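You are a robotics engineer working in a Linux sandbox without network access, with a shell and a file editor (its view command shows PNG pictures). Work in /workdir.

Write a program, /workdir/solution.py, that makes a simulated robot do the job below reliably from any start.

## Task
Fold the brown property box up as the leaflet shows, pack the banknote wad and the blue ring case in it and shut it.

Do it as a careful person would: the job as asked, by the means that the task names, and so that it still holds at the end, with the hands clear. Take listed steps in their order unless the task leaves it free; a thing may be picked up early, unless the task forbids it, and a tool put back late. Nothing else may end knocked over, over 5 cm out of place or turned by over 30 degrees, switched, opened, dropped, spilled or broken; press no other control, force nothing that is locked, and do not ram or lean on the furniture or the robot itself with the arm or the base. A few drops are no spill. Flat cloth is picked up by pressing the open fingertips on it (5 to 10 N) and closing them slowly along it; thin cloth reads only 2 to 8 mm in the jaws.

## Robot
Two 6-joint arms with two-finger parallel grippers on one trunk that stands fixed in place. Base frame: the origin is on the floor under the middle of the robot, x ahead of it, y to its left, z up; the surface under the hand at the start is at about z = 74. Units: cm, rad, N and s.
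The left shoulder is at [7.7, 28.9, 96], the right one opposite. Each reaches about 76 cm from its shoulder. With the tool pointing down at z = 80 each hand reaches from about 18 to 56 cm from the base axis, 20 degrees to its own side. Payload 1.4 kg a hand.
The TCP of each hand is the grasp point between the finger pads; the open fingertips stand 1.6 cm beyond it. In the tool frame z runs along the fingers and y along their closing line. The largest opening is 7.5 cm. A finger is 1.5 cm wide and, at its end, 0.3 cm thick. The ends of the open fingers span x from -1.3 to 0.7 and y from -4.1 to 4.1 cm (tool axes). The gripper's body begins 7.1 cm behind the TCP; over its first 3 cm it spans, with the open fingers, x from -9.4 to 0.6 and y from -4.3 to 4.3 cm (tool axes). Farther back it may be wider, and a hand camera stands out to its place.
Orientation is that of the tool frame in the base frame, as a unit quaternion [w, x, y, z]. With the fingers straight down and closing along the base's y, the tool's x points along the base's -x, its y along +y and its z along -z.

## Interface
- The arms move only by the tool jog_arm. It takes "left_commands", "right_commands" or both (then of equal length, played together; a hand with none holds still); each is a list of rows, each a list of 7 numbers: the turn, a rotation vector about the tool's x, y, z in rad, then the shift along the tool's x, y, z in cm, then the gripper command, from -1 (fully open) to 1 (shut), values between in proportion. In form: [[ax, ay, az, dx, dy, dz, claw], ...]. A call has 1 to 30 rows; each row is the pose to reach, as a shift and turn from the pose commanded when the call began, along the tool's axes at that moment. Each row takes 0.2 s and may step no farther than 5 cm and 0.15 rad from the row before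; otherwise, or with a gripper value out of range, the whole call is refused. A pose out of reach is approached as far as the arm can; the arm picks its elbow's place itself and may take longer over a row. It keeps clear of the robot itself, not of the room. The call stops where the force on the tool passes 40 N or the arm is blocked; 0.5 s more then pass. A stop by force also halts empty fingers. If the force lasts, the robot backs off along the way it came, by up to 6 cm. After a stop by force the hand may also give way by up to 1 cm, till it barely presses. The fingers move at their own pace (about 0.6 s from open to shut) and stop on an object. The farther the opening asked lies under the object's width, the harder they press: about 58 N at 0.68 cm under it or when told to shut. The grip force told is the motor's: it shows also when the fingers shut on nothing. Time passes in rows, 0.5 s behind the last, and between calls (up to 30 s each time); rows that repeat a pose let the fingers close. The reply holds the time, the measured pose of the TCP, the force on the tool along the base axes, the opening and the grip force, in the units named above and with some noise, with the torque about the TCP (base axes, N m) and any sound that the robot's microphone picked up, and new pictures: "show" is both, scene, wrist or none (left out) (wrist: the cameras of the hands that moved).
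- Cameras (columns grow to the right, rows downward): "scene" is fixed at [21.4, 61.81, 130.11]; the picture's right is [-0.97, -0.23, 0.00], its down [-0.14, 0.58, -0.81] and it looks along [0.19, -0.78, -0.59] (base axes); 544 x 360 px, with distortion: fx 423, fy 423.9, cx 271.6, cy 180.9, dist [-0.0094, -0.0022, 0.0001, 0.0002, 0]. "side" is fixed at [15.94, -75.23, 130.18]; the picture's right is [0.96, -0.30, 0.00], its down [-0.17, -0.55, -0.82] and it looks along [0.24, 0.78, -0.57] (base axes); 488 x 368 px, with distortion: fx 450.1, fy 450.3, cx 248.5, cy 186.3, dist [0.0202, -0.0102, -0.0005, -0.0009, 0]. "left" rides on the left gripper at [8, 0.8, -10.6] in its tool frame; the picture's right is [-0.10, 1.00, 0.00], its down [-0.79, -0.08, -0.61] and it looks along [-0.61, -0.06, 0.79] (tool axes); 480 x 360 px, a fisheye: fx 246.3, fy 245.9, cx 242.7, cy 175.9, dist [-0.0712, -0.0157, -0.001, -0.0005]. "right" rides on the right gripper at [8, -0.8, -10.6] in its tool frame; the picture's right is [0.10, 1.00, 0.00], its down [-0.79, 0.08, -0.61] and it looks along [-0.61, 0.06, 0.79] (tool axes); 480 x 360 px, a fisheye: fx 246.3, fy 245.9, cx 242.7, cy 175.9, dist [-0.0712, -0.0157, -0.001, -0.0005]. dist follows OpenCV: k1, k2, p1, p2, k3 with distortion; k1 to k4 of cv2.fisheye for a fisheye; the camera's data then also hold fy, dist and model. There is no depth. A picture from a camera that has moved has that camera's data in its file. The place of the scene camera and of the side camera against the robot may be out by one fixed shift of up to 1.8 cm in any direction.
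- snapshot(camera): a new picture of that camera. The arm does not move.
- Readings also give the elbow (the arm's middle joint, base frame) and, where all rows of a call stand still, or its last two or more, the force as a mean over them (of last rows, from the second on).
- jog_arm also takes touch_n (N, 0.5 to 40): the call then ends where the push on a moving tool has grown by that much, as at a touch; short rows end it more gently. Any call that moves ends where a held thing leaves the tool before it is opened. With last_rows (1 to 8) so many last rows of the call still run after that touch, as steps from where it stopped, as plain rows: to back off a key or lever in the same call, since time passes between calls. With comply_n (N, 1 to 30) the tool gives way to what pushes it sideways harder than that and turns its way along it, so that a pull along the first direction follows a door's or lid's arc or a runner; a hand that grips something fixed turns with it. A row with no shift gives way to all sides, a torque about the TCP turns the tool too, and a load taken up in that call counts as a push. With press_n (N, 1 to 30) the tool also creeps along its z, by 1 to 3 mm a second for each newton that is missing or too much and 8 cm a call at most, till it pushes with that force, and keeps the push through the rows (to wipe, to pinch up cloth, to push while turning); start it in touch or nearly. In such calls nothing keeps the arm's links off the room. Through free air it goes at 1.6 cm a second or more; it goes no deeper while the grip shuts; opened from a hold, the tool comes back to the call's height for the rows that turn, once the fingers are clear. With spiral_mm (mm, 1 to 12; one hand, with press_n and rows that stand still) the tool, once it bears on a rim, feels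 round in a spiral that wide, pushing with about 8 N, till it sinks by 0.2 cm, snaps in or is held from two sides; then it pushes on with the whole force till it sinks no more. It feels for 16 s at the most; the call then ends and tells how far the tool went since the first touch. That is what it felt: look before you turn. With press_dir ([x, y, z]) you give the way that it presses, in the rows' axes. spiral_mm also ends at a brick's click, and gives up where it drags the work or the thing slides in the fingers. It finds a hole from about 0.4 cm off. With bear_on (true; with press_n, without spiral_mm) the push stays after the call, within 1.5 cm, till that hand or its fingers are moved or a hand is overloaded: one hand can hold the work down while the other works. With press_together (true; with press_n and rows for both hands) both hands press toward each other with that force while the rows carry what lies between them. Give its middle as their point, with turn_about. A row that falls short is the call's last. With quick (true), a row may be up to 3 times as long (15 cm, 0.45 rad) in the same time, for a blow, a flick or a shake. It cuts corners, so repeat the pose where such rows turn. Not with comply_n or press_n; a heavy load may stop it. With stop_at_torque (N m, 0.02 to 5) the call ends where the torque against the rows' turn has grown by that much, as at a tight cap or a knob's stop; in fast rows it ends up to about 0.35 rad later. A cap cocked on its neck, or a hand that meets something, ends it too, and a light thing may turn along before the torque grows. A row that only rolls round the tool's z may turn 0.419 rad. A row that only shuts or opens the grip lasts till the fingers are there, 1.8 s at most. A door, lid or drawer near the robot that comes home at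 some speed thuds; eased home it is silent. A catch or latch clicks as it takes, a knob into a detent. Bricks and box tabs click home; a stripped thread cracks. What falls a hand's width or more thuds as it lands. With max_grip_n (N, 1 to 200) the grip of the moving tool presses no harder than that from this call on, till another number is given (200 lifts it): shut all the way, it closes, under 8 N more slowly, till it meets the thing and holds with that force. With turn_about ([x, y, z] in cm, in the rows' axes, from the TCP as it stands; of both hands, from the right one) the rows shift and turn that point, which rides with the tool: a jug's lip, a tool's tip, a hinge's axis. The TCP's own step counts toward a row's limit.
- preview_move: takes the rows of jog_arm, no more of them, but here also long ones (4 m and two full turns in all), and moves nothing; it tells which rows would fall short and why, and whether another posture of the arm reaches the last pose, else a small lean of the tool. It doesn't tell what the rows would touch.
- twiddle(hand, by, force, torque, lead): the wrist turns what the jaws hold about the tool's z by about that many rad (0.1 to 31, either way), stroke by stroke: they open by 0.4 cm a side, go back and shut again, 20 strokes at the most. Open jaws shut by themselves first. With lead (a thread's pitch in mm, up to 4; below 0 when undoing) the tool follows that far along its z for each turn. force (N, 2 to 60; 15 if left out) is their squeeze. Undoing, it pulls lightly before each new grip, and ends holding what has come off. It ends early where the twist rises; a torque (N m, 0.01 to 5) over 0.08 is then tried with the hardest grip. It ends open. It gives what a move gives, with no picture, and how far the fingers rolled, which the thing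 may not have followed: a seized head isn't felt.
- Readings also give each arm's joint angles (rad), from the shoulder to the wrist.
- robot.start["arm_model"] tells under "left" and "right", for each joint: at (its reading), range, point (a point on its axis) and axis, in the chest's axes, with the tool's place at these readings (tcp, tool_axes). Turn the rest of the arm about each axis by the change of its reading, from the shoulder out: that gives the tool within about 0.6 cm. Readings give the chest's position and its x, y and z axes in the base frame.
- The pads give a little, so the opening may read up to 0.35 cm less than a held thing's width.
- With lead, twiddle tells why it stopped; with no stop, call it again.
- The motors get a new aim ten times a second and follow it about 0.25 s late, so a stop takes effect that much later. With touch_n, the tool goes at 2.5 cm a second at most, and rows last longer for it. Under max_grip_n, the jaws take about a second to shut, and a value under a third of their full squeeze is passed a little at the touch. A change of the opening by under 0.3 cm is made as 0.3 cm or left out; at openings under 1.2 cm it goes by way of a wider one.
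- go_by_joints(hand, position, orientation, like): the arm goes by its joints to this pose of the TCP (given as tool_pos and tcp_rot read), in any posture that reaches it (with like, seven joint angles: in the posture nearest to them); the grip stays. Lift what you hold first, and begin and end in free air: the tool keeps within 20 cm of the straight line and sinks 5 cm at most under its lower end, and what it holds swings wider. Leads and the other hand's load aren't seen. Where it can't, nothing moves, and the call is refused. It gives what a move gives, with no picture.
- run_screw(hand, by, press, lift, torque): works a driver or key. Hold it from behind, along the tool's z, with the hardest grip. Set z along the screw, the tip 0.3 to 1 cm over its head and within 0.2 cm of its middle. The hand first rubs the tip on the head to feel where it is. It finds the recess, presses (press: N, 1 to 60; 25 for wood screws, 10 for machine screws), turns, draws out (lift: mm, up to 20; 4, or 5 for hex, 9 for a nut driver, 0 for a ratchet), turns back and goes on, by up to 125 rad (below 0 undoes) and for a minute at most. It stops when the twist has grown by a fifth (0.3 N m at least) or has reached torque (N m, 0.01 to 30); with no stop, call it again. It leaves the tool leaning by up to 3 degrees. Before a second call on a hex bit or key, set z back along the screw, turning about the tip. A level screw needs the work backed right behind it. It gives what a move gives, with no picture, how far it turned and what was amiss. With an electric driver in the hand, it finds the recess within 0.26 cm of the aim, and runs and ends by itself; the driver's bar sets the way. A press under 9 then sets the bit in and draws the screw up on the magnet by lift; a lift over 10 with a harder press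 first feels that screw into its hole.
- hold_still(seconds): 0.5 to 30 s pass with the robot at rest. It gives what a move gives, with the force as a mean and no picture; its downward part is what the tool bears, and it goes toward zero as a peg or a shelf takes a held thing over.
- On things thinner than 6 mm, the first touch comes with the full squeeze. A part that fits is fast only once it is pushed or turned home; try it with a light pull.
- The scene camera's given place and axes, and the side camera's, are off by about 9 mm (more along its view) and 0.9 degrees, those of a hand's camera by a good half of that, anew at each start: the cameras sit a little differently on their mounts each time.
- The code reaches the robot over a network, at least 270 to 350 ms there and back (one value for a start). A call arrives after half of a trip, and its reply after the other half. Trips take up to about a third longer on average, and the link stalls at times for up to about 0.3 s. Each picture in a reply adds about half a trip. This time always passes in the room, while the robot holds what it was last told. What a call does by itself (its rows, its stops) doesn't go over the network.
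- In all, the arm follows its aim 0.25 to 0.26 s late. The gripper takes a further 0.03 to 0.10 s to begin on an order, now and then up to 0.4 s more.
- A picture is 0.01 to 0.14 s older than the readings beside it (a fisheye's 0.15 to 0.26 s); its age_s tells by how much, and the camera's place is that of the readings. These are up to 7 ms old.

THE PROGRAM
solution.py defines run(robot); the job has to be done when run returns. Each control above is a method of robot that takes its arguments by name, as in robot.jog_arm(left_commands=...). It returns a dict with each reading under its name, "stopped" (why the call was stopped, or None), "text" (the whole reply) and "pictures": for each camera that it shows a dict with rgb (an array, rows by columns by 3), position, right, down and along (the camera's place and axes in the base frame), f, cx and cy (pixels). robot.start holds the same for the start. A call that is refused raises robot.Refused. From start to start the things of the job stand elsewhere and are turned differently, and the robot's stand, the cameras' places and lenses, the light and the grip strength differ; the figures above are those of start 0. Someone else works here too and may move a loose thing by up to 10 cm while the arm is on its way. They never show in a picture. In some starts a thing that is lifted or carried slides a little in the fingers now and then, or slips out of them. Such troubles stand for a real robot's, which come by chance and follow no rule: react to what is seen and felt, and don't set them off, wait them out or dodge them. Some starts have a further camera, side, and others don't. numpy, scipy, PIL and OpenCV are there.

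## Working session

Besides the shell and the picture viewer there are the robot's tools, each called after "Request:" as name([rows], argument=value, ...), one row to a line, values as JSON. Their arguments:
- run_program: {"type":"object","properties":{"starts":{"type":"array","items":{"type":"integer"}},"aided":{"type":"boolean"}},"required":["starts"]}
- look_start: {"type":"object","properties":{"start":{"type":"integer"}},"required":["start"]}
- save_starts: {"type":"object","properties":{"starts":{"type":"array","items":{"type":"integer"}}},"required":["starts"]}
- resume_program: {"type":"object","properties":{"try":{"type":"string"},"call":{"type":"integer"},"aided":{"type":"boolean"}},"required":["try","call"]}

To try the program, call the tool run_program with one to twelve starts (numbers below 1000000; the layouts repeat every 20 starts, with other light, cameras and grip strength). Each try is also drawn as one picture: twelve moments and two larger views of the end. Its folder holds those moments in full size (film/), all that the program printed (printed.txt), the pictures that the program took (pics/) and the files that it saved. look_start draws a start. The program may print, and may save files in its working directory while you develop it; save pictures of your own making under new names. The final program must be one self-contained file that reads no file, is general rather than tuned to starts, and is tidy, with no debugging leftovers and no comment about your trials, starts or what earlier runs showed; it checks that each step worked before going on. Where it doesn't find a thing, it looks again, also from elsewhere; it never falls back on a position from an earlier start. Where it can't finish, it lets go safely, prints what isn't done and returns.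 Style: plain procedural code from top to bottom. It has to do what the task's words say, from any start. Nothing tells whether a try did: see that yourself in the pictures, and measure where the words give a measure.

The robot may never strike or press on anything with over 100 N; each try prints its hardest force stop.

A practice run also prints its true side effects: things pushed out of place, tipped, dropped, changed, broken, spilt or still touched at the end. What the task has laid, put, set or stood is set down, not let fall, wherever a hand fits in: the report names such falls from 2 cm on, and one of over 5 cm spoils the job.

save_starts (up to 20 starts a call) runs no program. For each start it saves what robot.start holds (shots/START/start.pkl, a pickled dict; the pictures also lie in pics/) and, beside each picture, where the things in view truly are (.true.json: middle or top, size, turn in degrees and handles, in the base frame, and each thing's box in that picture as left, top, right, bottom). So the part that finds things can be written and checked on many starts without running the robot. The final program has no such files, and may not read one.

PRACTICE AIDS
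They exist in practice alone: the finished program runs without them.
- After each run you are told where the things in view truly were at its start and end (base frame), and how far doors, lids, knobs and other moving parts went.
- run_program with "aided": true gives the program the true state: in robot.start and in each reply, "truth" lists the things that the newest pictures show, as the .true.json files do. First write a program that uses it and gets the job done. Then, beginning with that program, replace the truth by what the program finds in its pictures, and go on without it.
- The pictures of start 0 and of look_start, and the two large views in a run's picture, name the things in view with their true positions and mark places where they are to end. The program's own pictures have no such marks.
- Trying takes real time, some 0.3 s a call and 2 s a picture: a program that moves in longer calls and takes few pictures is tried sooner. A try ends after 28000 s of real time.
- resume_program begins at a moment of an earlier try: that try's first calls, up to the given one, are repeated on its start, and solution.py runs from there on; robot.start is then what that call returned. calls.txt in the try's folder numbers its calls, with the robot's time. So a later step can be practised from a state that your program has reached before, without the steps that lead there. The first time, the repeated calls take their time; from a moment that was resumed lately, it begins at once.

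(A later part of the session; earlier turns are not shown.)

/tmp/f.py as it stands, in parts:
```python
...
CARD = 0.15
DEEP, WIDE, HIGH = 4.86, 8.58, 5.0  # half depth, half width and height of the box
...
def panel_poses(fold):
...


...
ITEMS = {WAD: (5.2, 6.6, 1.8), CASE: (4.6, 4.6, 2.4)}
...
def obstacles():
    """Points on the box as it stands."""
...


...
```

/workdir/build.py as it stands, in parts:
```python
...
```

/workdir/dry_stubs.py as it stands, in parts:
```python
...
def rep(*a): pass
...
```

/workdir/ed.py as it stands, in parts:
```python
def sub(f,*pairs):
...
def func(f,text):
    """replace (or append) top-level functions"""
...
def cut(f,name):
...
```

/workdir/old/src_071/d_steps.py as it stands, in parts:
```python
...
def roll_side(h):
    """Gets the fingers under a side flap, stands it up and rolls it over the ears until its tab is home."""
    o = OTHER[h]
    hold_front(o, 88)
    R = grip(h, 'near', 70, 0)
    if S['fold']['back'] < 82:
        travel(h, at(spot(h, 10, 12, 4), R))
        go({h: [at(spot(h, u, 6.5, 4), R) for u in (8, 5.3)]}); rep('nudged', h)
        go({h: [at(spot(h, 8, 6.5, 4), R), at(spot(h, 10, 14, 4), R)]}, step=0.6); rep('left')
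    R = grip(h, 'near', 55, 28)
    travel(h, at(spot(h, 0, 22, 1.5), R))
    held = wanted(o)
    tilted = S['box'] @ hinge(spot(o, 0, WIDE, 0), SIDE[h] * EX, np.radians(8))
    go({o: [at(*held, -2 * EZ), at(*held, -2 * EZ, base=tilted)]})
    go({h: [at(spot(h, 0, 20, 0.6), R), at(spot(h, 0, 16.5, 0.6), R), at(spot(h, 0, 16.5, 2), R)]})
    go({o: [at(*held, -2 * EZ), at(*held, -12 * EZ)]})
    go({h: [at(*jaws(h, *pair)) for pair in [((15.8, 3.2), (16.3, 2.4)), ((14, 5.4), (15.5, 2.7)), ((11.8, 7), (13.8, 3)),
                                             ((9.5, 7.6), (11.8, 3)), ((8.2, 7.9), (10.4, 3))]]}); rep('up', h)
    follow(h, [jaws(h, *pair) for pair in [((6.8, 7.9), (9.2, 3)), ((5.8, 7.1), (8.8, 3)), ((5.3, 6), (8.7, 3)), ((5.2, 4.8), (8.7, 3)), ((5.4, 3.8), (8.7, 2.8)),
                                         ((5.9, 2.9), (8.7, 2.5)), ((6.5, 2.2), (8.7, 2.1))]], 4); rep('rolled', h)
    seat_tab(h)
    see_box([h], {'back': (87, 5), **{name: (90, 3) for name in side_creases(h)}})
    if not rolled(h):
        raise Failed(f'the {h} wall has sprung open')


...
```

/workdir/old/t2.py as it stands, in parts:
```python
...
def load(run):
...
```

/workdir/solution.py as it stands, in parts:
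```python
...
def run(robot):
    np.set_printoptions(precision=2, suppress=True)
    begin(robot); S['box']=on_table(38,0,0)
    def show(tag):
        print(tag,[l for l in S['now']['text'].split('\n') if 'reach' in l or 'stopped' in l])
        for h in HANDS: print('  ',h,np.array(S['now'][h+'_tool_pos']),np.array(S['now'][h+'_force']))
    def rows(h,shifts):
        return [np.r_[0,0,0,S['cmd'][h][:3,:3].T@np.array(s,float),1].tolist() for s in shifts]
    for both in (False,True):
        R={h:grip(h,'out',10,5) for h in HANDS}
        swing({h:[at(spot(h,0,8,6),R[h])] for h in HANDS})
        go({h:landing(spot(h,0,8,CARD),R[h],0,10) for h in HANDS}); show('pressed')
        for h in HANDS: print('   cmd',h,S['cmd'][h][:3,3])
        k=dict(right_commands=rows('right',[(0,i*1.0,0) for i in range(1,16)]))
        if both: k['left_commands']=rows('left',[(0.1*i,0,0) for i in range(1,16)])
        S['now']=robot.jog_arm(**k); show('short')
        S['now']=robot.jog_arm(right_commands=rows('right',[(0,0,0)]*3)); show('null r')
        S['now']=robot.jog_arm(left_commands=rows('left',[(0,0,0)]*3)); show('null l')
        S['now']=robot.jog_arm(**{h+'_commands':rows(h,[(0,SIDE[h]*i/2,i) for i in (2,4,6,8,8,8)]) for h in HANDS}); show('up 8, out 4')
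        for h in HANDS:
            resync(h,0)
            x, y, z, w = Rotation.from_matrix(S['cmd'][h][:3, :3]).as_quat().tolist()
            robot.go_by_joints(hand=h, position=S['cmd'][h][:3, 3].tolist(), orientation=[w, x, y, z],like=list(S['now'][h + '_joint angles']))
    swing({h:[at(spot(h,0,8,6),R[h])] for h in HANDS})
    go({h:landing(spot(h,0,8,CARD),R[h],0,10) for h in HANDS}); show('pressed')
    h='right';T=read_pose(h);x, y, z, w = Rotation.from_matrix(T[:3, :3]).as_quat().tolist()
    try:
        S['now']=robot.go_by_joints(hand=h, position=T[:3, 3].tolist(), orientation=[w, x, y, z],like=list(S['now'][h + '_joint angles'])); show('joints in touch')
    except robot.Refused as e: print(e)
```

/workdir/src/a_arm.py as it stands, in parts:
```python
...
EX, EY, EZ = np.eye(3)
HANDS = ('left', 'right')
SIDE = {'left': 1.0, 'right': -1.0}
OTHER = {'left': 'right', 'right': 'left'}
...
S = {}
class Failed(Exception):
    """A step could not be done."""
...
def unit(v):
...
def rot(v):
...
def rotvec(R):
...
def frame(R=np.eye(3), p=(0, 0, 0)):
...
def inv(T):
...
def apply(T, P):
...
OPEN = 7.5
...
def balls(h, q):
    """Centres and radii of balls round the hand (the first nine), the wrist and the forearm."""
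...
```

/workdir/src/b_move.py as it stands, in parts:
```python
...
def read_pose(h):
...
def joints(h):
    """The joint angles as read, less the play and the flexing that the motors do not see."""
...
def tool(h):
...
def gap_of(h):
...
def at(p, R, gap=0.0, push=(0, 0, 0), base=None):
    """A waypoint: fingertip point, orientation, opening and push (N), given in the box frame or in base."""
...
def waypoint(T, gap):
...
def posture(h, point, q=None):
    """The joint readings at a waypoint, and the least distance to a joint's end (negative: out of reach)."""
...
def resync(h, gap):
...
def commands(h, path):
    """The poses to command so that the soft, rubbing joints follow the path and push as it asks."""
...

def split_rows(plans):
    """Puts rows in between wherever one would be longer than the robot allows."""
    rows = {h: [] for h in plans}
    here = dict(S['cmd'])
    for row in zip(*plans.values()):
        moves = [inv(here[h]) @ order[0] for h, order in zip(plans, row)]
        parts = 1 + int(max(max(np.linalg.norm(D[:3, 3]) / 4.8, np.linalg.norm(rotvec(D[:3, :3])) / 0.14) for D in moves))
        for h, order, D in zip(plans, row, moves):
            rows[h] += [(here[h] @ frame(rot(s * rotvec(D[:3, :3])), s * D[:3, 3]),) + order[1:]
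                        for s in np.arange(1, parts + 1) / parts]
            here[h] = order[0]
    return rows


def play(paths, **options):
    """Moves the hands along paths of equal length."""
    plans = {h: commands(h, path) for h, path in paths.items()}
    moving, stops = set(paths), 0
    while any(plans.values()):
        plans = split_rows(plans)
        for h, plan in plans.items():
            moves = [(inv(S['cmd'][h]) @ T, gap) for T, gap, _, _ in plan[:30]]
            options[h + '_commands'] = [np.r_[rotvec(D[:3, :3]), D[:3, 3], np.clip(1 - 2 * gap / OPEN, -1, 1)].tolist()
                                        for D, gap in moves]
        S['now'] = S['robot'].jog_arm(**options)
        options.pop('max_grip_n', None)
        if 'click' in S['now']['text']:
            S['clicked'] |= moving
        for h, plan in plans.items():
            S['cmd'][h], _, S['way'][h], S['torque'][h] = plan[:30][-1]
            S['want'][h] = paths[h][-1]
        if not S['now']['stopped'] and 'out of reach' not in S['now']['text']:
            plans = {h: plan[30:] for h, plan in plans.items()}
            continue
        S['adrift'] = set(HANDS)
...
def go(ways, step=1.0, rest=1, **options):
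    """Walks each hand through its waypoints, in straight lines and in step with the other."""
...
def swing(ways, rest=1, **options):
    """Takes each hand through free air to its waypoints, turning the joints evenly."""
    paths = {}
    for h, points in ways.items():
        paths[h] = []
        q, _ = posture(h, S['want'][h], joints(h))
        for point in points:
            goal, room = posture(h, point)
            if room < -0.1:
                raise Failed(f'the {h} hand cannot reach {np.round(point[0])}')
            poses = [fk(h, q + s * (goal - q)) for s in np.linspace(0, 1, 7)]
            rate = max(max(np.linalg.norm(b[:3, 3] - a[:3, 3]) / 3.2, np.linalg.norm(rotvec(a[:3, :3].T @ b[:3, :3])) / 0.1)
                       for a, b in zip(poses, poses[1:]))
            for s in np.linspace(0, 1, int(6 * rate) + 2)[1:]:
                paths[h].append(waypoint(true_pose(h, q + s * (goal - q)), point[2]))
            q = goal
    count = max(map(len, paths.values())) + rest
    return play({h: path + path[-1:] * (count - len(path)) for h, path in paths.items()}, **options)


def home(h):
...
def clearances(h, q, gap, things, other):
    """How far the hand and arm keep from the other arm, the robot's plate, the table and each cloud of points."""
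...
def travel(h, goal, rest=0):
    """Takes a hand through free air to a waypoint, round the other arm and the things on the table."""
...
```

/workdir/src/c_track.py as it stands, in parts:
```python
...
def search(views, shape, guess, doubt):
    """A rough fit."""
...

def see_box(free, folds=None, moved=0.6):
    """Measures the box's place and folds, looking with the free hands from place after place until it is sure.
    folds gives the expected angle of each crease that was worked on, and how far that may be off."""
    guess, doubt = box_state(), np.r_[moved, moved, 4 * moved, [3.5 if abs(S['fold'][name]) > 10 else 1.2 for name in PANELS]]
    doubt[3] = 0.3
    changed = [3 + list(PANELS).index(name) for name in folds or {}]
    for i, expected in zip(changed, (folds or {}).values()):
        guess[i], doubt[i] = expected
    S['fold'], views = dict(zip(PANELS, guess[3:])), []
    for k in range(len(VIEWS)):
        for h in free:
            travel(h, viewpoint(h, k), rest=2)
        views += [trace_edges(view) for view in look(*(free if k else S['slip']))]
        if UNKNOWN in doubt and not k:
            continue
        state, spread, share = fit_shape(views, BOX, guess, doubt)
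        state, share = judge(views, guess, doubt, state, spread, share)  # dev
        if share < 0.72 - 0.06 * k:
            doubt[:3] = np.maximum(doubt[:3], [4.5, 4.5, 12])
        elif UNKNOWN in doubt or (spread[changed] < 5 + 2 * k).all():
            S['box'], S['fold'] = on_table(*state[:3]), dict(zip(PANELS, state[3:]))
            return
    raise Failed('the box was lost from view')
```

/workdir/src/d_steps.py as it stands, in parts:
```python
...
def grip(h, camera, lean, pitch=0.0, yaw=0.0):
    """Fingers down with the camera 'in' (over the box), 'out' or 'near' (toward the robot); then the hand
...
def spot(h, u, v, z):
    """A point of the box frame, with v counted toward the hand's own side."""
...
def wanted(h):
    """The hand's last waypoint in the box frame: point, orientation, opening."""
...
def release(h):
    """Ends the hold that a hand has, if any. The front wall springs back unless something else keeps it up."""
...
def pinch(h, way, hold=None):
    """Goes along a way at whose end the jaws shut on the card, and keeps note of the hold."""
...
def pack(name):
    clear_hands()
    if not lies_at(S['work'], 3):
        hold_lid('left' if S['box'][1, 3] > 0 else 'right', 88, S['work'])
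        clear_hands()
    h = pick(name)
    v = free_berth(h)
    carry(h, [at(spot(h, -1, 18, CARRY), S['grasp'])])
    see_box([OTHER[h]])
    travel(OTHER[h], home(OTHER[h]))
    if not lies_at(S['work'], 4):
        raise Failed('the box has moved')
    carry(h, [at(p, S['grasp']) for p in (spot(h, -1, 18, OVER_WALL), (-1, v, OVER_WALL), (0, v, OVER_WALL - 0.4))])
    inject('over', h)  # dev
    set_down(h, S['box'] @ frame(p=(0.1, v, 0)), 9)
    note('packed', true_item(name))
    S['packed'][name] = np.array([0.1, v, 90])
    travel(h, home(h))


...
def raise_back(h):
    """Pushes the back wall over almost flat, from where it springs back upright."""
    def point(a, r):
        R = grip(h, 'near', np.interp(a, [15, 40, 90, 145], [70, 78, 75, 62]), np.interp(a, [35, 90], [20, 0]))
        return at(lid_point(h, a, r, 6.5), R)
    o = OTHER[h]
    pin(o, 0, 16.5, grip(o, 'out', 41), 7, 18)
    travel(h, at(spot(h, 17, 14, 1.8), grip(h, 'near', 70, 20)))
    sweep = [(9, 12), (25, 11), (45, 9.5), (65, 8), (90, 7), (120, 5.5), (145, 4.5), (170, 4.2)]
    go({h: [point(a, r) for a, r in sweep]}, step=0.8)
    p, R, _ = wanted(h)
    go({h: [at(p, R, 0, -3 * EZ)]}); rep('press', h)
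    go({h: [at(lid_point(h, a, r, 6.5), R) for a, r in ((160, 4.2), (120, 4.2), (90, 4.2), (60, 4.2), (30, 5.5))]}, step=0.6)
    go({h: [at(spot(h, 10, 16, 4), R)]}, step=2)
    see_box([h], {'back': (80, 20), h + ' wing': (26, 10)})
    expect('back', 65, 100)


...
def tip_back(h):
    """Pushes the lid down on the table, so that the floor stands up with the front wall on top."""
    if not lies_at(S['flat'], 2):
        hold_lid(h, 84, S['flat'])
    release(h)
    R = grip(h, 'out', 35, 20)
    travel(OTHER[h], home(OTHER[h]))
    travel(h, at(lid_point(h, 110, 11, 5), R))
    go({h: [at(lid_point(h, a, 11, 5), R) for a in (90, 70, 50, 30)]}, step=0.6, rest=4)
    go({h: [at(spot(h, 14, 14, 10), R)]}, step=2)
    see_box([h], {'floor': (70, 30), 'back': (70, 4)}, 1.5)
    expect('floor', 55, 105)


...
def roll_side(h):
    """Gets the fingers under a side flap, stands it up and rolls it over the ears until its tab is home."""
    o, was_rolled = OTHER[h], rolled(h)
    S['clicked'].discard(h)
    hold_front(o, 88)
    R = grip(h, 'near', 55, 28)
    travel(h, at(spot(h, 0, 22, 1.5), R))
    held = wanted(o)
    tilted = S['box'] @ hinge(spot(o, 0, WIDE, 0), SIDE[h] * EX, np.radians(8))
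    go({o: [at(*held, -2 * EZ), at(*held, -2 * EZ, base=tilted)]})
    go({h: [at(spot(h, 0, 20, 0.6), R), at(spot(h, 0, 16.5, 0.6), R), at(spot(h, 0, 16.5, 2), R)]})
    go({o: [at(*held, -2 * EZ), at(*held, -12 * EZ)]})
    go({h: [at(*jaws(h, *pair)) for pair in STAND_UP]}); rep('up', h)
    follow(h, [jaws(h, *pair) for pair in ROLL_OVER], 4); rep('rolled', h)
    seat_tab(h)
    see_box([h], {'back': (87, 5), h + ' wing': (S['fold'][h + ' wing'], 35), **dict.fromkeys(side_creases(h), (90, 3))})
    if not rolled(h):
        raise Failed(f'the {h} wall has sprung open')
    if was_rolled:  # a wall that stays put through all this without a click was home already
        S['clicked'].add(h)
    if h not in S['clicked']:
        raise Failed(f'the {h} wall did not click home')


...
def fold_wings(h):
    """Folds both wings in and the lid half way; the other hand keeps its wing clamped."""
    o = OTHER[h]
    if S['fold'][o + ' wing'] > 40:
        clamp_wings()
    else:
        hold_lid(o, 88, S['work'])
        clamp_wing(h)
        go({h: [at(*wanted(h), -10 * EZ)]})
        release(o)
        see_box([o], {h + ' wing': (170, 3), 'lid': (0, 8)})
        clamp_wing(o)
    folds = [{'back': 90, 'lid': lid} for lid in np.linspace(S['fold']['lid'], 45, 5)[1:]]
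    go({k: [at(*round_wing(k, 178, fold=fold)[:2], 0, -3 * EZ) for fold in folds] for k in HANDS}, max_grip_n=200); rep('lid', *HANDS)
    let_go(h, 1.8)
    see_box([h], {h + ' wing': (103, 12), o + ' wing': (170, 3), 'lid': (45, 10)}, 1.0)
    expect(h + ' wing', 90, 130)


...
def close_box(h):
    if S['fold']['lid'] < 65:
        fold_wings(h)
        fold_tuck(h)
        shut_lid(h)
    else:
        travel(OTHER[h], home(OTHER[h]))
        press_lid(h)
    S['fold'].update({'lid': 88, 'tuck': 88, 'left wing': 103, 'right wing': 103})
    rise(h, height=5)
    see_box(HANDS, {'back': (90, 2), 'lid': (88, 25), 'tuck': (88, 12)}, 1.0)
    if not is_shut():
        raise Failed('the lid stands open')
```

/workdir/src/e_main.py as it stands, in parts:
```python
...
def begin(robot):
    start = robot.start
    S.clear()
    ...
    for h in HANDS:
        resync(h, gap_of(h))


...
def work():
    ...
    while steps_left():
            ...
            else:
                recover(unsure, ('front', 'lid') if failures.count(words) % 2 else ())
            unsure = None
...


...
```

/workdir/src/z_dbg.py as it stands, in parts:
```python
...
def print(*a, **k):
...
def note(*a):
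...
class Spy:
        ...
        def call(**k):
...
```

Request:
run_program(starts=[0], aided=true)

```text
start 0: the program crashed; ended at 4 s after 1 calls; force stops 0; side effects: none; picture: runs/077_start0/film.png
truly, at the start (base frame, cm): brown property box middle [30.4, -4.3, 74.1], turned -96.0 degrees; banknote wad middle [39.2, 22.2, 74.9], turned 134.0 degrees; brown property box inside top [30.8, -4.4, 74.2], turned -96.0 degrees; blue ring case middle [37.3, -38.3, 75.2], turned 83.0 degrees; brown property box left wall top middle [31.9, 9.4, 74.1], turned to -0.0 degrees (shut 90.0, open 0.0); brown property box left inner wall middle [32.2, 12.0, 74.1], turned to -0.0 degrees (shut 90.0, open 0.0); brown property box left outer wall middle [31.6, 6.7, 74.1], turned to -0.0 degrees (shut 90.0, open 0.0); brown property box left front ear middle [24.4, 6.8, 74.1], turned to -0.0 degrees (shut 90.0, open 0.0); brown property box left back ear middle [38.7, 5.2, 74.1], turned to 0.0 degrees (shut 90.0, open 0.0); brown property box right inner wall middle [28.5, -20.7, 74.1], turned to -0.0 degrees (shut 90.0, open 0.0); brown property box right wall top middle [28.8, -18.1, 74.1], turned to -0.0 degrees (shut 90.0, open 0.0); brown property box left lid wing middle [46.1, 3.5, 74.1], turned to 0.0 degrees (shut 90.0, open 0.0); brown property box front wall middle [23.1, -3.5, 74.1], turned to 0.0 degrees (shut 90.0, open 0.0); brown property box right back ear middle [36.3, -15.5, 74.1], turned to 0.0 degrees (shut 90.0, open 0.0); brown property box right outer wall middle [29.1, -15.4, 74.1], turned to -0.0 degrees (shut 90.0, open 0.0); brown property box back wall middle [37.7, -5.2, 74.1], turned to -0.0 degrees (shut 90.0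, open 0.0)
truly, at the end (base frame, cm): brown property box middle [30.4, -4.3, 74.1], turned -96.0 degrees; banknote wad middle [39.2, 22.2, 74.9], turned 134.0 degrees; brown property box inside top [30.8, -4.4, 74.2], turned -96.0 degrees; blue ring case middle [37.3, -38.3, 75.2], turned 83.0 degrees; brown property box left back ear middle [38.7, 5.2, 74.1], turned to 0.0 degrees (shut 90.0, open 0.0); brown property box left wall top middle [31.9, 9.4, 74.1], turned to -0.0 degrees (shut 90.0, open 0.0); brown property box left outer wall middle [31.6, 6.7, 74.1], turned to -0.0 degrees (shut 90.0, open 0.0); brown property box left inner wall middle [32.2, 12.0, 74.1], turned to -0.0 degrees (shut 90.0, open 0.0); brown property box back wall middle [37.7, -5.2, 74.1], turned to -0.0 degrees (shut 90.0, open 0.0); brown property box right back ear middle [36.3, -15.5, 74.1], turned to 0.0 degrees (shut 90.0, open 0.0); brown property box right lid wing middle [43.9, -15.5, 74.1], turned to 0.0 degrees (shut 90.0, open 0.0); brown property box lid middle [44.9, -6.0, 74.1], turned to -0.0 degrees (shut 90.0, open 0.0); brown property box left lid wing middle [46.1, 3.5, 74.1], turned to 0.0 degrees (shut 90.0, open 0.0); brown property box right outer wall middle [29.1, -15.4, 74.1], turned to -0.0 degrees (shut 90.0, open 0.0); brown property box left front ear middle [24.4, 6.8, 74.1], turned to -0.0 degrees (shut 90.0, open 0.0); brown property box right wall top middle [28.8, -18.1, 74.1], turned to -0.0 degrees (shut 90.0, open 0.0)
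truly, parts that move: brown property box left wall top turns from 90 (shut) to 0 (open) degrees: -0 at the start, -0 to -0 on the way, -0 at the end; brown property box left inner wall turns from 90 (shut) to 0 (open) degrees: -0 at the start, -0 to -0 on the way, -0 at the end; brown property box left outer wall turns from 90 (shut) to 0 (open) degrees: -0 at the start, -0 to -0 on the way, -0 at the end; brown property box left front ear turns from 90 (shut) to 0 (open) degrees: -0 at the start, -0 to -0 on the way, -0 at the end; brown property box left back ear turns from 90 (shut) to 0 (open) degrees: 0 at the start, 0 to 0 on the way, 0 at the end; brown property box right inner wall turns from 90 (shut) to 0 (open) degrees: -0 at the start, -0 to -0 on the way, -0 at the end; brown property box right wall top turns from 90 (shut) to 0 (open) degrees: -0 at the start, -0 to -0 on the way, -0 at the end; brown property box left lid wing turns from 90 (shut) to 0 (open) degrees: 0 at the start, 0 to 0 on the way, 0 at the end
Traceback (most recent call last):
  File "solution.py", line 2002, in run
    swing({h:[at(spot(h,0,8,6),R[h])] for h in HANDS})
    ~~~~~^^^^^^^^^^^^^^^^^^^^^^^^^^^^^^^^^^^^^^^^^^^^^
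  File "solution.py", line 382, in swing
    return play({h: path + path[-1:] * (count - len(path)) for h, path in paths.items()}, **options)
  File "solution.py", line 338, in play
    raise Failed('it slipped from the fingers' if slipped else 'a move was cut short')
<run_path>.Failed: a move was cut short
```

```bash
cd /workdir && sed -i "s/R={h:grip(h,'out',10,5) for h in HANDS}/R={h:grip(h,'out',25,5) for h in HANDS}; swing({h:[at(spot(h,-4,16,14),R[h])] for h in HANDS})/; s/spot(h,0,8,/spot(h,-4,9,/g" solution.py
```

```text
(no output)
```

Request:
run_program(starts=[0])

```text
start 0: the program ran to its end; ended at 44 s after 21 calls; force stops 0; side effects: property box back is still touched; picture: runs/078_start0/film.png
truly, at the start (base frame, cm): brown property box middle [30.4, -4.3, 74.1], turned -96.0 degrees; banknote wad middle [39.2, 22.2, 74.9], turned 134.0 degrees; brown property box inside top [30.8, -4.4, 74.2], turned -96.0 degrees; blue ring case middle [37.3, -38.3, 75.2], turned 83.0 degrees; brown property box left wall top middle [31.9, 9.4, 74.1], turned to -0.0 degrees (shut 90.0, open 0.0); brown property box left inner wall middle [32.2, 12.0, 74.1], turned to -0.0 degrees (shut 90.0, open 0.0); brown property box left outer wall middle [31.6, 6.7, 74.1], turned to -0.0 degrees (shut 90.0, open 0.0); brown property box left front ear middle [24.4, 6.8, 74.1], turned to -0.0 degrees (shut 90.0, open 0.0); brown property box left back ear middle [38.7, 5.2, 74.1], turned to 0.0 degrees (shut 90.0, open 0.0); brown property box right inner wall middle [28.5, -20.7, 74.1], turned to -0.0 degrees (shut 90.0, open 0.0); brown property box right wall top middle [28.8, -18.1, 74.1], turned to -0.0 degrees (shut 90.0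, open 0.0); brown property box left lid wing middle [46.1, 3.5, 74.1], turned to 0.0 degrees (shut 90.0, open 0.0); brown property box front wall middle [23.1, -3.5, 74.1], turned to 0.0 degrees (shut 90.0, open 0.0); brown property box right back ear middle [36.3, -15.5, 74.1], turned to 0.0 degrees (shut 90.0, open 0.0); brown property box right outer wall middle [29.1, -15.4, 74.1], turned to -0.0 degrees (shut 90.0, open 0.0); brown property box back wall middle [37.7, -5.2, 74.1], turned to -0.0 degrees (shut 90.0, open 0.0)
truly, at the end (base frame, cm): brown property box middle [27.2, 3.9, 74.1], turned -102.0 degrees; banknote wad middle [39.2, 22.2, 74.9], turned 134.0 degrees; brown property box inside top [27.6, 3.8, 74.2], turned -102.0 degrees; blue ring case middle [37.3, -38.3, 75.2], turned 83.0 degrees; brown property box right back ear middle [32.1, -7.8, 74.1], turned to 0.4 degrees (shut 90.0, open 0.0); brown property box left back ear middle [36.4, 12.6, 74.1], turned to 0.2 degrees (shut 90.0, open 0.0); brown property box right lid wing middle [39.7, -8.5, 74.1], turned to 0.0 degrees (shut 90.0, open 0.0); brown property box left outer wall middle [29.5, 14.7, 74.1], turned to 0.0 degrees (shut 90.0, open 0.0); brown property box back wall middle [34.4, 2.4, 74.1], turned to 0.0 degrees (shut 90.0, open 0.0); brown property box left wall top middle [30.0, 17.4, 74.1], turned to 0.2 degrees (shut 90.0, open 0.0); brown property box right outer wall middle [25.0, -7.0, 74.1], turned to 0.0 degrees (shut 90.0, open 0.0); brown property box right wall top middle [24.4, -9.7, 74.1], turned to -0.0 degrees (shut 90.0, open 0.0); brown property box left lid wing middle [43.6, 10.2, 74.1], turned to 0.0 degrees (shut 90.0, open 0.0); brown property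 box right inner wall middle [23.9, -12.3, 74.1], turned to 0.0 degrees (shut 90.0, open 0.0); brown property box left inner wall middle [30.6, 20.0, 74.1], turned to 0.3 degrees (shut 90.0, open 0.0); brown property box lid middle [41.5, 0.9, 74.1], turned to 0.0 degrees (shut 90.0, open 0.0)
truly, parts that move: brown property box left wall top turns from 90 (shut) to 0 (open) degrees: -0 at the start, -0.2 to 0.3 on the way, 0.2 at the end; brown property box left inner wall turns from 90 (shut) to 0 (open) degrees: -0 at the start, -0 to 0.3 on the way, 0.3 at the end; brown property box left outer wall turns from 90 (shut) to 0 (open) degrees: -0 at the start, -0 to 0.1 on the way, 0 at the end; brown property box left front ear turns from 90 (shut) to 0 (open) degrees: -0 at the start, -0 to 0.3 on the way, 0.3 at the end; brown property box left back ear turns from 90 (shut) to 0 (open) degrees: 0 at the start, 0 to 0.2 on the way, 0.2 at the end; brown property box right inner wall turns from 90 (shut) to 0 (open) degrees: -0 at the start, -0 to -0 on the way, 0 at the end; brown property box right wall top turns from 90 (shut) to 0 (open) degrees: -0 at the start, -0 to -0 on the way, -0 at the end; brown property box left lid wing turns from 90 (shut) to 0 (open) degrees: 0 at the start, 0 to 0 on the way, 0 at the end
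pressed []
   left [33.66  9.78 75.49] [-1.5  0.6 14.5]
   right [33.74 -9.65 75.72] [ 1.  -0.7 14. ]
   cmd left [30.5 12.2 73. ]
   cmd right [ 30.5 -12.2  73. ]
short ['right hand out of reach, approached as far as the arm can: row 12 (row 12: the arm would meet the other arm; short by 0.4 cm and 0.0 rad)']
   left [33.67  9.8  75.48] [-0.4 -0.5 14.5]
   right [33.52 -8.22 75.81] [  1.2 -16.   22.3]
null r []
   left [33.67  9.8  75.48] [-0.9  1.8 13.6]
   right [33.51 -8.21 75.81] [  1.5 -16.   22.4]
null l []
   left [33.67  9.8  75.48] [-0.8  1.5 14. ]
   right [33.51 -8.21 75.81] [  1.9 -16.3  20.7]
up 8, out 4 []
   left [30.11 16.31 80.44] [ 0.3 -1.5 -3.3]
   right [30.71 -4.45 80.77] [ 2.   3.9 -1.2]
pressed []
   left [33.63  9.79 75.49] [ 0.7  1.2 13.6]
   right [33.65 -9.71 75.73] [ 0.4 -1.  15.2]
   cmd left [30.5 12.2 73. ]
   cmd right [ 30.5 -12.2  73. ]
short ['right hand out of reach, approached as far as the arm can: row 13 (row 13: the arm would meet the other arm; short by 0.4 cm and 0.0 rad)']
   left [33.83  9.94 75.51] [-4.4  0.4 15.8]
   right [33.43 -8.11 75.81] [  1.9 -18.8  21.6]
null r []
   left [33.84  9.94 75.51] [-5.3  2.2 16.7]
   right [33.42 -8.1  75.81] [  2.3 -17.7  21.5]
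null l []
   left [33.84  9.95 75.51] [-5.2  2.  17.3]
   right [33.42 -8.09 75.81] [  2.5 -17.5  20.8]
up 8, out 4 []
   left [31.37 16.24 80.42] [ 0.4 -0.5 -2.1]
   right [30.62 -3.51 80.6 ] [ 1.6  2.7 -0.3]
pressed []
   left [33.71  9.7  75.48] [ 0.5  0.5 14.1]
   right [33.8  -9.81 75.59] [ 0.4  0.  13.4]
joints in touch []
   left [33.71  9.7  75.48] [-0.4 -0.2 14.4]
   right [33.85 -9.61 75.71] [ 0.1 -0.2  0.7]
```

```bash
cd /workdir
cat > _e.py <<'E'
from ed import *
func('b_move.py','''
def split_rows(plans):
    """Puts rows in between wherever one would be longer than the robot allows."""
    rows = {h: [] for h in plans}
    here = dict(S['cmd'])
    for row in zip(*plans.values()):
        moves = [inv(here[h]) @ order[0] for h, order in zip(plans, row)]
        parts = 1 + int(max(max(np.linalg.norm(D[:3, 3]) / 4.8, np.linalg.norm(rotvec(D[:3, :3])) / 0.14) for D in moves))
        for h, order in zip(plans, row):
            rows[h] += [(between(here[h], order[0], (i + 1) / parts),) + order[1:] for i in range(parts)]
            here[h] = order[0]
    return rows

def play(paths, **options):
    """Moves the hands along paths of equal length."""
    plans = {h: commands(h, path) for h, path in paths.items()}
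    S['want'].update({h: path[-1] for h, path in paths.items()})
    stops = 0
    while any(plans.values()):
        plans, began = split_rows(plans), dict(S['cmd'])
        text = send({h: plan[:30] for h, plan in plans.items()}, **options)
        options = {}
        if 'click' in text:
            S['clicked'] |= set(paths)
        if not S['now']['stopped'] and 'out of reach' not in text:
            plans = {h: plan[30:] for h, plan in plans.items()}
            continue
        plans = after_stop(plans, paths) if 'stopped in row' in text else after_shortfall(plans, began)
        stops += 1
        if plans is None or stops > 3:
            for h in HANDS if 'stopped in row' in text else paths:
                S['want'][h] = waypoint(tool(h), S['want'][h][2])
            raise Failed('it slipped from the fingers' if 'left the tool' in text else 'a move was cut short')
''')
before('b_move.py','play','''
def send(plans, **options):
    """Plays the rows in one call. Gives the robot's reply."""
    for h, plan in plans.items():
        moves = [(inv(S['cmd'][h]) @ T, gap) for T, gap, _, _ in plan]
        options[h + '_commands'] = [np.r_[rotvec(D[:3, :3]), D[:3, 3], np.clip(1 - 2 * gap / OPEN, -1, 1)].tolist()
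                                    for D, gap in moves]
    S['now'] = S['robot'].jog_arm(**options)
    for h, plan in plans.items():
        S['cmd'][h], _, S['way'][h], S['torque'][h] = plan[-1]
    return S['now']['text']


def after_stop(plans, moving):
    """Card that springs out of the fingers or jolts the holding hand stops both hands.
    Gives the rows by which they take up their work again, or None if it was anything else."""
    S['cmd'], S['adrift'] = {h: read_pose(h) for h in HANDS}, set(HANDS)
    stop = re.search(r'row (\\d+) \\((\\w+) hand', S['now']['text'])
    slipped = 'left the tool' in S['now']['text']
    dropped = [h for h in moving if slipped and S['hold'][h] in ITEMS]
    S['hold'].update(dict.fromkeys(dropped))
    if dropped or not stop or (stop[2] in moving and not slipped):
        return None
    done = int(stop[1]) - 1
    count = len(next(iter(plans.values()))) - done
    return {h: plans[h][done:] if h in plans else commands(h, [S['want'][h]]) * count for h in HANDS}


def after_shortfall(plans, began):
    """A row that would bring an arm too close to the robot is the call's last, and is played only in part.
    Gives the rows that lie beyond that place, or None if the hand is left far from its goal."""
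    short = re.search(r'(\\w+) hand out of reach.*?\\(row (\\d+).*?short by ([\\d.]+) cm', S['now']['text'])
    if not short:
        return None
    h, row = short[1], int(short[2])
    S['cmd'].update({k: plan[row - 1][0] for k, plan in plans.items()})
    before = plans[h][row - 2][0] if row > 1 else began[h]
    S['cmd'][h] = between(S['cmd'][h], before, min(1, float(short[3]) / (apart(S['cmd'][h], before) + 0.01)))
    S['adrift'].add(h)
    if len(plans[h]) > row + 2 or apart(S['cmd'][h], plans[h][-1][0]) < 1.5:
        return {k: plan[row + 2:] for k, plan in plans.items()}
    return None
''')
before('a_arm.py','nudge','''
def between(A, B, s):
    D = inv(A) @ B
    return A @ frame(rot(s * rotvec(D[:3, :3])), s * D[:3, 3])


def apart(A, B):
    return np.linalg.norm(A[:3, 3] - B[:3, 3])
''')
sub('b_move.py','''            rate = max(max(np.linalg.norm(b[:3, 3] - a[:3, 3]) / 3.2, np.linalg.norm(rotvec(a[:3, :3].T @ b[:3, :3])) / 0.1)
                       for a, b in zip(poses, poses[1:]))''','''            rate = max(max(apart(a, b) / 3.2, np.linalg.norm(rotvec(a[:3, :3].T @ b[:3, :3])) / 0.1)
                       for a, b in zip(poses, poses[1:]))''')
cut('b_move.py','resync')
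sub('e_main.py',"        resync(h, gap_of(h))","        S['cmd'][h], S['want'][h] = read_pose(h), waypoint(tool(h), gap_of(h))")
func('d_steps.py','''
def let_go(h, gap=3):
    """Opens the jaws to the gap and draws them back, but not toward the other hand, and more upward if there is no room."""
    def room(point):
        q, spare = posture(h, point)
        return min(1, 30 * spare, *clearances(h, q, gap, [], balls(OTHER[h], joints(OTHER[h])))[:2])
    p, R, shut = wanted(h)
    gap, (u, v, z) = max(gap, shut), -R[:, 2]
    ends = [at(p + out * unit(spot(h, u, max(SIDE[h] * v, 0), z + up)), R, gap) for up in (0, 0.6, 3) for out in (7, 4.5)]
    S['hold'][h] = None
    if max(ends, key=room) is not ends[0]: note('let_go', h, [round(room(e), 1) for e in ends])
    go({h: [at(p, R, shut), at(p, R, gap), at(p, R, gap), max(ends, key=room)]}, step=1.5, max_grip_n=200)

def on_lid(h, angle, gap, out=0, push=0):
    """The waypoint with the jaws round the lid, which stands at this angle to the table, and one of its wings."""
    lid = panel_poses({**S['fold'], 'floor': 0, **lid_folds(angle)})['lid']
    R = grip(h, 'out', 60, angle - 90)
    return at(apply(lid, spot(h, DEEP + 9, 7, CARD / 2)) - out * R[:, 2], R, gap, -push * EZ)

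def hold_lid(h, angle, goal):
    """Takes the upright lid in the jaws, slides the box to a goal and holds it down with the lid at the angle."""
    now = max(S['fold']['back'] + S['fold']['lid'], 79)
    if S['hold'][h] != 'lid':
        release(h)
        travel(h, on_lid(h, now, 6.5, 8))
        pinch(h, [on_lid(h, now, 6.5), on_lid(h, now, 0)], 'lid')
    release(OTHER[h])
    go({h: [on_lid(h, angle, 0)]}, rest=0)
    S['box'] = goal
    go({h: [on_lid(h, angle, 0), on_lid(h, angle, 0, push=10)]})
    see_box([OTHER[h]], {name: (a, 6) for name, a in lid_folds(angle).items()}, 1.0)
''')
before('d_steps.py','on_lid','''
def lid_folds(angle):
    """How the two creases share the angle between lid and table."""
    return {'back': min(angle, 89), 'lid': max(angle - 89, 0)}
''')
before('d_steps.py','pack','''
def hold_box(h):
    """Holds the walled box in its working place by the lid, which has to lean forward lest the box tip over."""
    hold_lid(h, max(96, 91 + S['fold']['lid']), S['work'])
''')
sub('d_steps.py',"hold_lid('left' if S['box'][1, 3] > 0 else 'right', 88, S['work'])","hold_box('left' if S['box'][1, 3] > 0 else 'right')",
"        hold_lid(o, 88, S['work'])\n","        hold_box(o)\n",
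"{h + ' wing': (170, 3), 'lid': (0, 8)})","{h + ' wing': (170, 3), 'lid': (S['fold']['lid'], 8)})",
"    go({h: [at(p, R, 0, -3 * EZ)]}); rep('press', h)","    go({h: [at(p, R, 0, -5 * EZ)]}, rest=8); rep('press', h)",
"{'floor': (70, 30), 'back': (70, 4)}","{'floor': (73, 30), 'back': (73, 6)}",
"{'back': (87, 5), h + ' wing': (S['fold'][h + ' wing'], 35), **","{'back': (87, 5), **",
"'tuck': (88, 12)}, 1.0)","'tuck': (88, 12)}, 1.0, 0.82)",
)
sub('c_track.py',"moved=0.6):","moved=0.6, least=0.0):","and how far that may be off.\"\"\"","and how far that may be off;\n    least is a share of the box's edges that has to be seen in any case.\"\"\"",
"if share < 0.72 - 0.06 * k:","if share < max(least, 0.72 - 0.06 * k):")
func('e_main.py','''
def clear_hands(keep=False):
    """Lets go, but for a sound hold on the front wall that is to be kept, and takes the free hands out of the way.
    Gives those hands."""
    free = [h for h in HANDS if not (keep and S['hold'][h] == 'front' and CARD / 3 < gap_of(h) < 3 * CARD)]
    for h in free:
        if not S['hold'][h] and cdist([S['want'][h][0]], obstacles()).min() < 5:
            let_go(h)
    for h in free:
        release(h)
    for h in free:
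        travel(h, home(h))
    return free
''')
sub('e_main.py',"('front', 'lid') if failures.count(words) % 2 else ())","keep=failures.count(words) % 2)")
E
python3 _e.py && export OMP_NUM_THREADS=1 OPENBLAS_NUM_THREADS=1 && ./final.py /tmp/f.py && time ./dry.py 47,55
```

```text
unused [] twice set()
block_shape undefined set() unused {'angles'}
lines 2015 long []
room*10,arm,slab,table,hand,box,things
== 47 moves,rows [311, 2862]
The box is folded, packed and shut.
== 55 moves,rows [303, 2849]
The box is folded, packed and shut.
real	0m24.360s
user	0m47.670s
sys	0m0.447s
```

```bash
cd /workdir && python3 -c "
import pickle,glob
for f in glob.glob('runs/07[56]*/log.pkl'):
  for e in pickle.load(open(f,'rb')):
    if e.get('stopped') or 'out of reach' in e.get('text',''): print(repr(e['stopped'])[:100],'out of reach' in e['text'],'stopped in row' in e['text'])
" | sort | uniq -c
```

```text
      3 'stopped in row 1 (right hand): the force on the tool passed its limit at 40 N (the readings are fro False True
      4 'stopped in row 1 (right hand): the held thing left the tool; the commanded pose is now the measured False True
      1 'stopped in row 2 (left hand): the held thing left the tool; the commanded pose is now the measured  False True
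      1 'stopped in row 2 (right hand): the force on the tool passed its limit at 40 N (the readings are fro False True
      1 'stopped in row 3 (left hand): the arm was blocked; the commanded pose is now the measured one' False True
      1 'stopped in row 3 (left hand): the held thing left the tool; the commanded pose is now the measured  False True
      1 'stopped in row 4 (left hand): the held thing left the tool; the commanded pose is now the measured  False True
      1 'stopped in row 4 (right hand): the force on the tool passed its limit at 40 N (the readings are fro False True
      1 'stopped in row 6 (right hand): the force on the tool passed its limit at 40 N (the readings are fro False True
      2 'stopped in row 7 (right hand): the force on the tool passed its limit at 40 N (the readings are fro False True
      1 'stopped in row 7 (right hand): the held thing left the tool; the commanded pose is now the measured False True
     10 None True False
```

```bash
cd /workdir && cat > _e.py <<'E'
from ed import *
sub('b_move.py',"""        if not S['now']['stopped'] and 'out of reach' not in text:""","""        stopped = S['now']['stopped']
        if not stopped and 'out of reach' not in text:""","if 'stopped in row' in text else","if stopped else")
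E
python3 _e.py && ./build.py && sed -n '/^def play/,/^def go/p' src/b_move.py && export OMP_NUM_THREADS=1 OPENBLAS_NUM_THREADS=1 && ./dry.py 48,43
```

```text
def play(paths, **options):
    """Moves the hands along paths of equal length."""
    plans = {h: commands(h, path) for h, path in paths.items()}
    S['want'].update({h: path[-1] for h, path in paths.items()})
    stops = 0
    while any(plans.values()):
        plans, began = split_rows(plans), dict(S['cmd'])
        text = send({h: plan[:30] for h, plan in plans.items()}, **options)
        options = {}
        if 'click' in text:
            S['clicked'] |= set(paths)
        stopped = S['now']['stopped']
        if not stopped and 'out of reach' not in text:
            plans = {h: plan[30:] for h, plan in plans.items()}
            continue
        plans = after_stop(plans, paths) if stopped else after_shortfall(plans, began)
        stops += 1
        if plans is None or stops > 3:
            for h in HANDS if stopped else paths:
                S['want'][h] = waypoint(tool(h), S['want'][h][2])
            raise Failed('it slipped from the fingers' if 'left the tool' in text else 'a move was cut short')


def go(ways, step=1.0, rest=1, **options):
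room*10,arm,slab,table,hand,box,things
== 48 moves,rows [312, 2861]
The box is folded, packed and shut.
== 43 moves,rows [301, 2820]
r travel:473<fold_ear:1725 [ 3.9 14.8  1.9  1.2 12.   3.4  0.4]
The box is folded, packed and shut.
```

Request:
run_program(starts=[307,316,308,315,303,300,319,313,302,309,310,311], aided=true)

```text
start 307: the program ran to its end; ended at 1006 s after 466 calls; force stops 0; side effects: none; picture: runs/079_start307/film.png
truly, at the start (base frame, cm): brown property box middle [49.2, 9.6, 74.1], turned -112.0 degrees; banknote wad middle [53.9, 34.7, 74.9], turned 147.0 degrees; brown property box inside top [49.6, 9.5, 74.2], turned -112.0 degrees; blue ring case middle [56.7, -23.6, 75.2], turned 117.0 degrees; brown property box left front ear middle [46.6, 22.0, 74.1], turned to -0.0 degrees (shut 90.0, open 0.0)
truly, at the end (base frame, cm): brown property box left wall top middle [40.0, 12.1, 79.1], turned to 92.8 degrees (shut 90.0, open 0.0); brown property box left outer wall middle [39.9, 12.4, 76.6], turned to 89.5 degrees (shut 90.0, open 0.0); brown property box left inner wall middle [40.1, 11.9, 76.6], turned to 86.4 degrees (shut 90.0, open 0.0); brown property box left lid wing middle [40.2, 11.1, 77.1], turned to 103.3 degrees (shut 90.0, open 0.0); brown property box lid middle [41.9, 4.0, 78.9], turned to 91.5 degrees (shut 90.0, open 0.0); brown property box front wall middle [37.1, 2.9, 76.6], turned to 89.4 degrees (shut 90.0, open 0.0); brown property box tuck flap middle [37.3, 2.9, 76.5], turned to 88.0 degrees (shut 90.0, open 0.0); brown property box right wall top middle [43.7, -4.2, 79.1], turned to 88.8 degrees (shut 90.0, open 0.0); brown property box right outer wall middle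 [43.7, -4.4, 76.6], turned to 89.5 degrees (shut 90.0, open 0.0); brown property box right inner wall middle [43.6, -3.9, 76.7], turned to 90.4 degrees (shut 90.0, open 0.0)
truly, parts that move: brown property box left front ear turns from 90 (shut) to 0 (open) degrees: -0 at the start, -0 to 166.9 on the way, 89.4 at the end; brown property box front wall turns from 90 (shut) to 0 (open) degrees: 0 at the start, 0 to 89.5 on the way, 89.4 at the end; brown property box right inner wall turns from 90 (shut) to 0 (open) degrees: -0 at the start, -0 to 108.1 on the way, 90.4 at the end; brown property box right front ear turns from 90 (shut) to 0 (open) degrees: -0 at the start, -0 to 169.8 on the way, 89.4 at the end; brown property box right wall top turns from 90 (shut) to 0 (open) degrees: -0 at the start, -0.3 to 90.7 on the way, 88.8 at the end; brown property box left outer wall turns from 90 (shut) to 0 (open) degrees: -0 at the start, -0 to 90.5 on the way, 89.5 at the end; brown property box left wall top turns from 90 (shut) to 0 (open) degrees: -0 at the start, -0 to 103.8 on the way, 92.8 at the end; brown property box right outer wall turns from 90 (shut) to 0 (open) degrees: -0 at the start, -0.7 to 90.6 on the way, 89.5 at the end

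start 316: the program ran to its end; ended at 1065 s after 478 calls; force stops 0; side effects: none; picture: runs/079_start316/film.png
truly, at the start (base frame, cm): brown property box middle [49.6, -8.9, 74.1], turned -58.0 degrees; banknote wad middle [58.0, 23.6, 74.9], turned 155.0 degrees; brown property box inside top [50.0, -8.7, 74.2], turned -58.0 degrees; blue ring case middle [58.9, -32.4, 75.2], turned 85.0 degrees
truly, at the end (base frame, cm): brown property box left wall top middle [39.2, 11.8, 79.1], turned to 92.9 degrees (shut 90.0, open 0.0); brown property box left outer wall middle [39.1, 12.1, 76.6], turned to 89.5 degrees (shut 90.0, open 0.0); brown property box left inner wall middle [39.2, 11.6, 76.6], turned to 86.2 degrees (shut 90.0, open 0.0); brown property box left lid wing middle [39.4, 10.8, 77.1], turned to 103.3 degrees (shut 90.0, open 0.0); brown property box lid middle [41.2, 3.7, 78.9], turned to 91.4 degrees (shut 90.0, open 0.0); brown property box front wall middle [36.4, 2.6, 76.6], turned to 89.4 degrees (shut 90.0, open 0.0); brown property box right wall top middle [43.1, -4.4, 79.1], turned to 92.8 degrees (shut 90.0, open 0.0); brown property box right outer wall middle [43.2, -4.7, 76.6], turned to 89.5 degrees (shut 90.0, open 0.0); brown property box right inner wall middle [43.0, -4.2, 76.6], turned to 86.4 degrees (shut 90.0, open 0.0)
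truly, parts that move: brown property box front wall turns from 90 (shut) to 0 (open) degrees: 0 at the start, 0 to 89.5 on the way, 89.4 at the end; brown property box left front ear turns from 90 (shut) to 0 (open) degrees: -0 at the start, -0 to 170.5 on the way, 89.4 at the end; brown property box left inner wall turns from 90 (shut) to 0 (open) degrees: -0 at the start, -0 to 108.3 on the way, 86.2 at the end; brown property box right front ear turns from 90 (shut) to 0 (open) degrees: -0 at the start, -0 to 167 on the way, 89.4 at the end; brown property box left wall top turns from 90 (shut) to 0 (open) degrees: -0 at the start, -0 to 102.9 on the way, 92.9 at the end; brown property box left outer wall turns from 90 (shut) to 0 (open) degrees: -0 at the start, -0 to 90.6 on the way, 89.5 at the end; brown property box left back ear turns from 90 (shut) to 0 (open) degrees: 0 at the start, -21.2 to 170 on the way, 89.5 at the end; brown property box right outer wall turns from 90 (shut) to 0 (open) degrees: -0 at the start, -0.1 to 90.6 on the way, 89.5 at the end

start 308: the program ran to its end; ended at 1063 s after 481 calls; force stops 1, the hardest at 40 N; side effects: none; picture: runs/079_start308/film.png
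truly, at the start (base frame, cm): brown property box middle [48.0, -9.7, 74.1], turned -95.0 degrees; banknote wad middle [48.6, 21.7, 74.9], turned -58.0 degrees; brown property box inside top [48.4, -9.7, 74.2], turned -95.0 degrees; blue ring case middle [55.2, -30.7, 75.2], turned 66.0 degrees; brown property box right inner wall middle [46.5, -26.1, 74.1], turned to -0.0 degrees (shut 90.0, open 0.0); brown property box right wall top middle [46.7, -23.4, 74.1], turned to -0.0 degrees (shut 90.0, open 0.0); brown property box right front ear middle [39.9, -19.4, 74.1], turned to -0.0 degrees (shut 90.0, open 0.0); brown property box right outer wall middle [47.0, -20.7, 74.1], turned to -0.0 degrees (shut 90.0, open 0.0)
truly, at the end (base frame, cm): brown property box left wall top middle [40.0, 11.8, 79.1], turned to 93.5 degrees (shut 90.0, open 0.0); brown property box left outer wall middle [39.9, 12.0, 76.6], turned to 89.5 degrees (shut 90.0, open 0.0); brown property box left inner wall middle [40.0, 11.5, 76.6], turned to 85.7 degrees (shut 90.0, open 0.0); brown property box left lid wing middle [40.1, 10.8, 77.1], turned to 103.2 degrees (shut 90.0, open 0.0); brown property box lid middle [41.9, 3.7, 78.9], turned to 91.1 degrees (shut 90.0, open 0.0); brown property box front wall middle [37.1, 2.5, 76.6], turned to 89.1 degrees (shut 90.0, open 0.0); brown property box tuck flap middle [37.3, 2.6, 76.5], turned to 88.4 degrees (shut 90.0, open 0.0); brown property box right wall top middle [43.8, -4.5, 79.1], turned to 89.5 degrees (shut 90.0, open 0.0); brown property box right outer wall middle [43.9, -4.7, 76.6], turned to 89.5 degrees (shut 90.0, open 0.0); brown property box right inner wall middle [43.8, -4.2, 76.7], turned to 89.6 degrees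 (shut 90.0, open 0.0)
truly, parts that move: brown property box right inner wall turns from 90 (shut) to 0 (open) degrees: -0 at the start, -0 to 107.8 on the way, 89.6 at the end; brown property box right wall top turns from 90 (shut) to 0 (open) degrees: -0 at the start, -0.2 to 92.9 on the way, 89.5 at the end; brown property box right front ear turns from 90 (shut) to 0 (open) degrees: -0 at the start, -0 to 168.4 on the way, 89.4 at the end; brown property box right outer wall turns from 90 (shut) to 0 (open) degrees: -0 at the start, -0.1 to 90.6 on the way, 89.5 at the end; brown property box front wall turns from 90 (shut) to 0 (open) degrees: 0 at the start, 0 to 89.5 on the way, 89.1 at the end; brown property box left front ear turns from 90 (shut) to 0 (open) degrees: -0 at the start, -0 to 165.8 on the way, 89.4 at the end; brown property box left inner wall turns from 90 (shut) to 0 (open) degrees: -0 at the start, -0 to 109.1 on the way, 85.7 at the end; brown property box right back ear turns from 90 (shut) to 0 (open) degrees: 0 at the start, -20.5 to 172 on the way, 89.4 at the end

start 315: the program ran to its end; ended at 1046 s after 483 calls; force stops 0; side effects: none; picture: runs/079_start315/film.png
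truly, at the start (base frame, cm): brown property box middle [31.6, -12.9, 74.1], turned -61.0 degrees; banknote wad middle [37.9, 12.3, 74.9], turned 8.0 degrees; brown property box inside top [31.9, -12.7, 74.2], turned -61.0 degrees; blue ring case middle [36.9, -39.9, 75.2], turned 98.0 degrees; brown property box right inner wall middle [39.5, -27.4, 74.1], turned to -0.0 degrees (shut 90.0, open 0.0); brown property box right front ear middle [30.3, -25.5, 74.1], turned to -0.0 degrees (shut 90.0, open 0.0); brown property box right wall top middle [38.2, -25.1, 74.1], turned to -0.0 degrees (shut 90.0, open 0.0); brown property box right outer wall middle [36.9, -22.7, 74.1], turned to -0.0 degrees (shut 90.0, open 0.0); brown property box right back ear middle [42.9, -18.6, 74.1], turned to 0.0 degrees (shut 90.0, open 0.0); brown property box front wall middle [25.2, -16.4, 74.1], turned to 0.0 degrees (shut 90.0, open 0.0); brown property box right lid wing middle [49.1, -14.3, 74.1], turned to 0.0 degrees (shut 90.0, open 0.0); brown property box back wall middle [38.1, -9.4, 74.1], turned to -0.0 degrees (shut 90.0, open 0.0); brown property box left front ear middle [20.3, -7.2, 74.1], turned to -0.0 degrees (shut 90.0, open 0.0); brown property box lid middle [44.4, -5.9, 74.1], turned to -0.0 degrees (shut 90.0, open 0.0); brown property box left lid wing middle [39.9, 2.5, 74.1], turned to 0.0 degrees (shut 90.0, open 0.0); brown property box left inner wall middle [23.7, 1.6, 74.1], turned to -0.0 degrees (shut 90.0, open 0.0)
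truly, at the end (base frame, cm): brown property box left wall top middle [40.0, 12.6, 79.1], turned to 89.7 degrees (shut 90.0, open 0.0); brown property box left outer wall middle [39.9, 12.8, 76.6], turned to 89.5 degrees (shut 90.0, open 0.0); brown property box left lid wing middle [40.1, 11.5, 77.1], turned to 103.3 degrees (shut 90.0, open 0.0); brown property box lid middle [41.9, 4.4, 78.9], turned to 91.1 degrees (shut 90.0, open 0.0); brown property box front wall middle [37.1, 3.3, 76.6], turned to 89.1 degrees (shut 90.0, open 0.0); brown property box tuck flap middle [37.3, 3.3, 76.5], turned to 88.4 degrees (shut 90.0, open 0.0); brown property box right wall top middle [43.7, -3.8, 79.1], turned to 87.0 degrees (shut 90.0, open 0.0); brown property box right outer wall middle [43.8, -4.0, 76.6], turned to 89.5 degrees (shut 90.0, open 0.0); brown property box right inner wall middle [43.7, -3.5, 76.7], turned to 92.2 degrees (shut 90.0, open 0.0); brown property box back wall middle [46.5, 5.5, 76.6], turned to 91.4 degrees (shut 90.0, open 0.0); property box leaflet middle [66.3, -16.0, 87.3], turned -81.0 degrees
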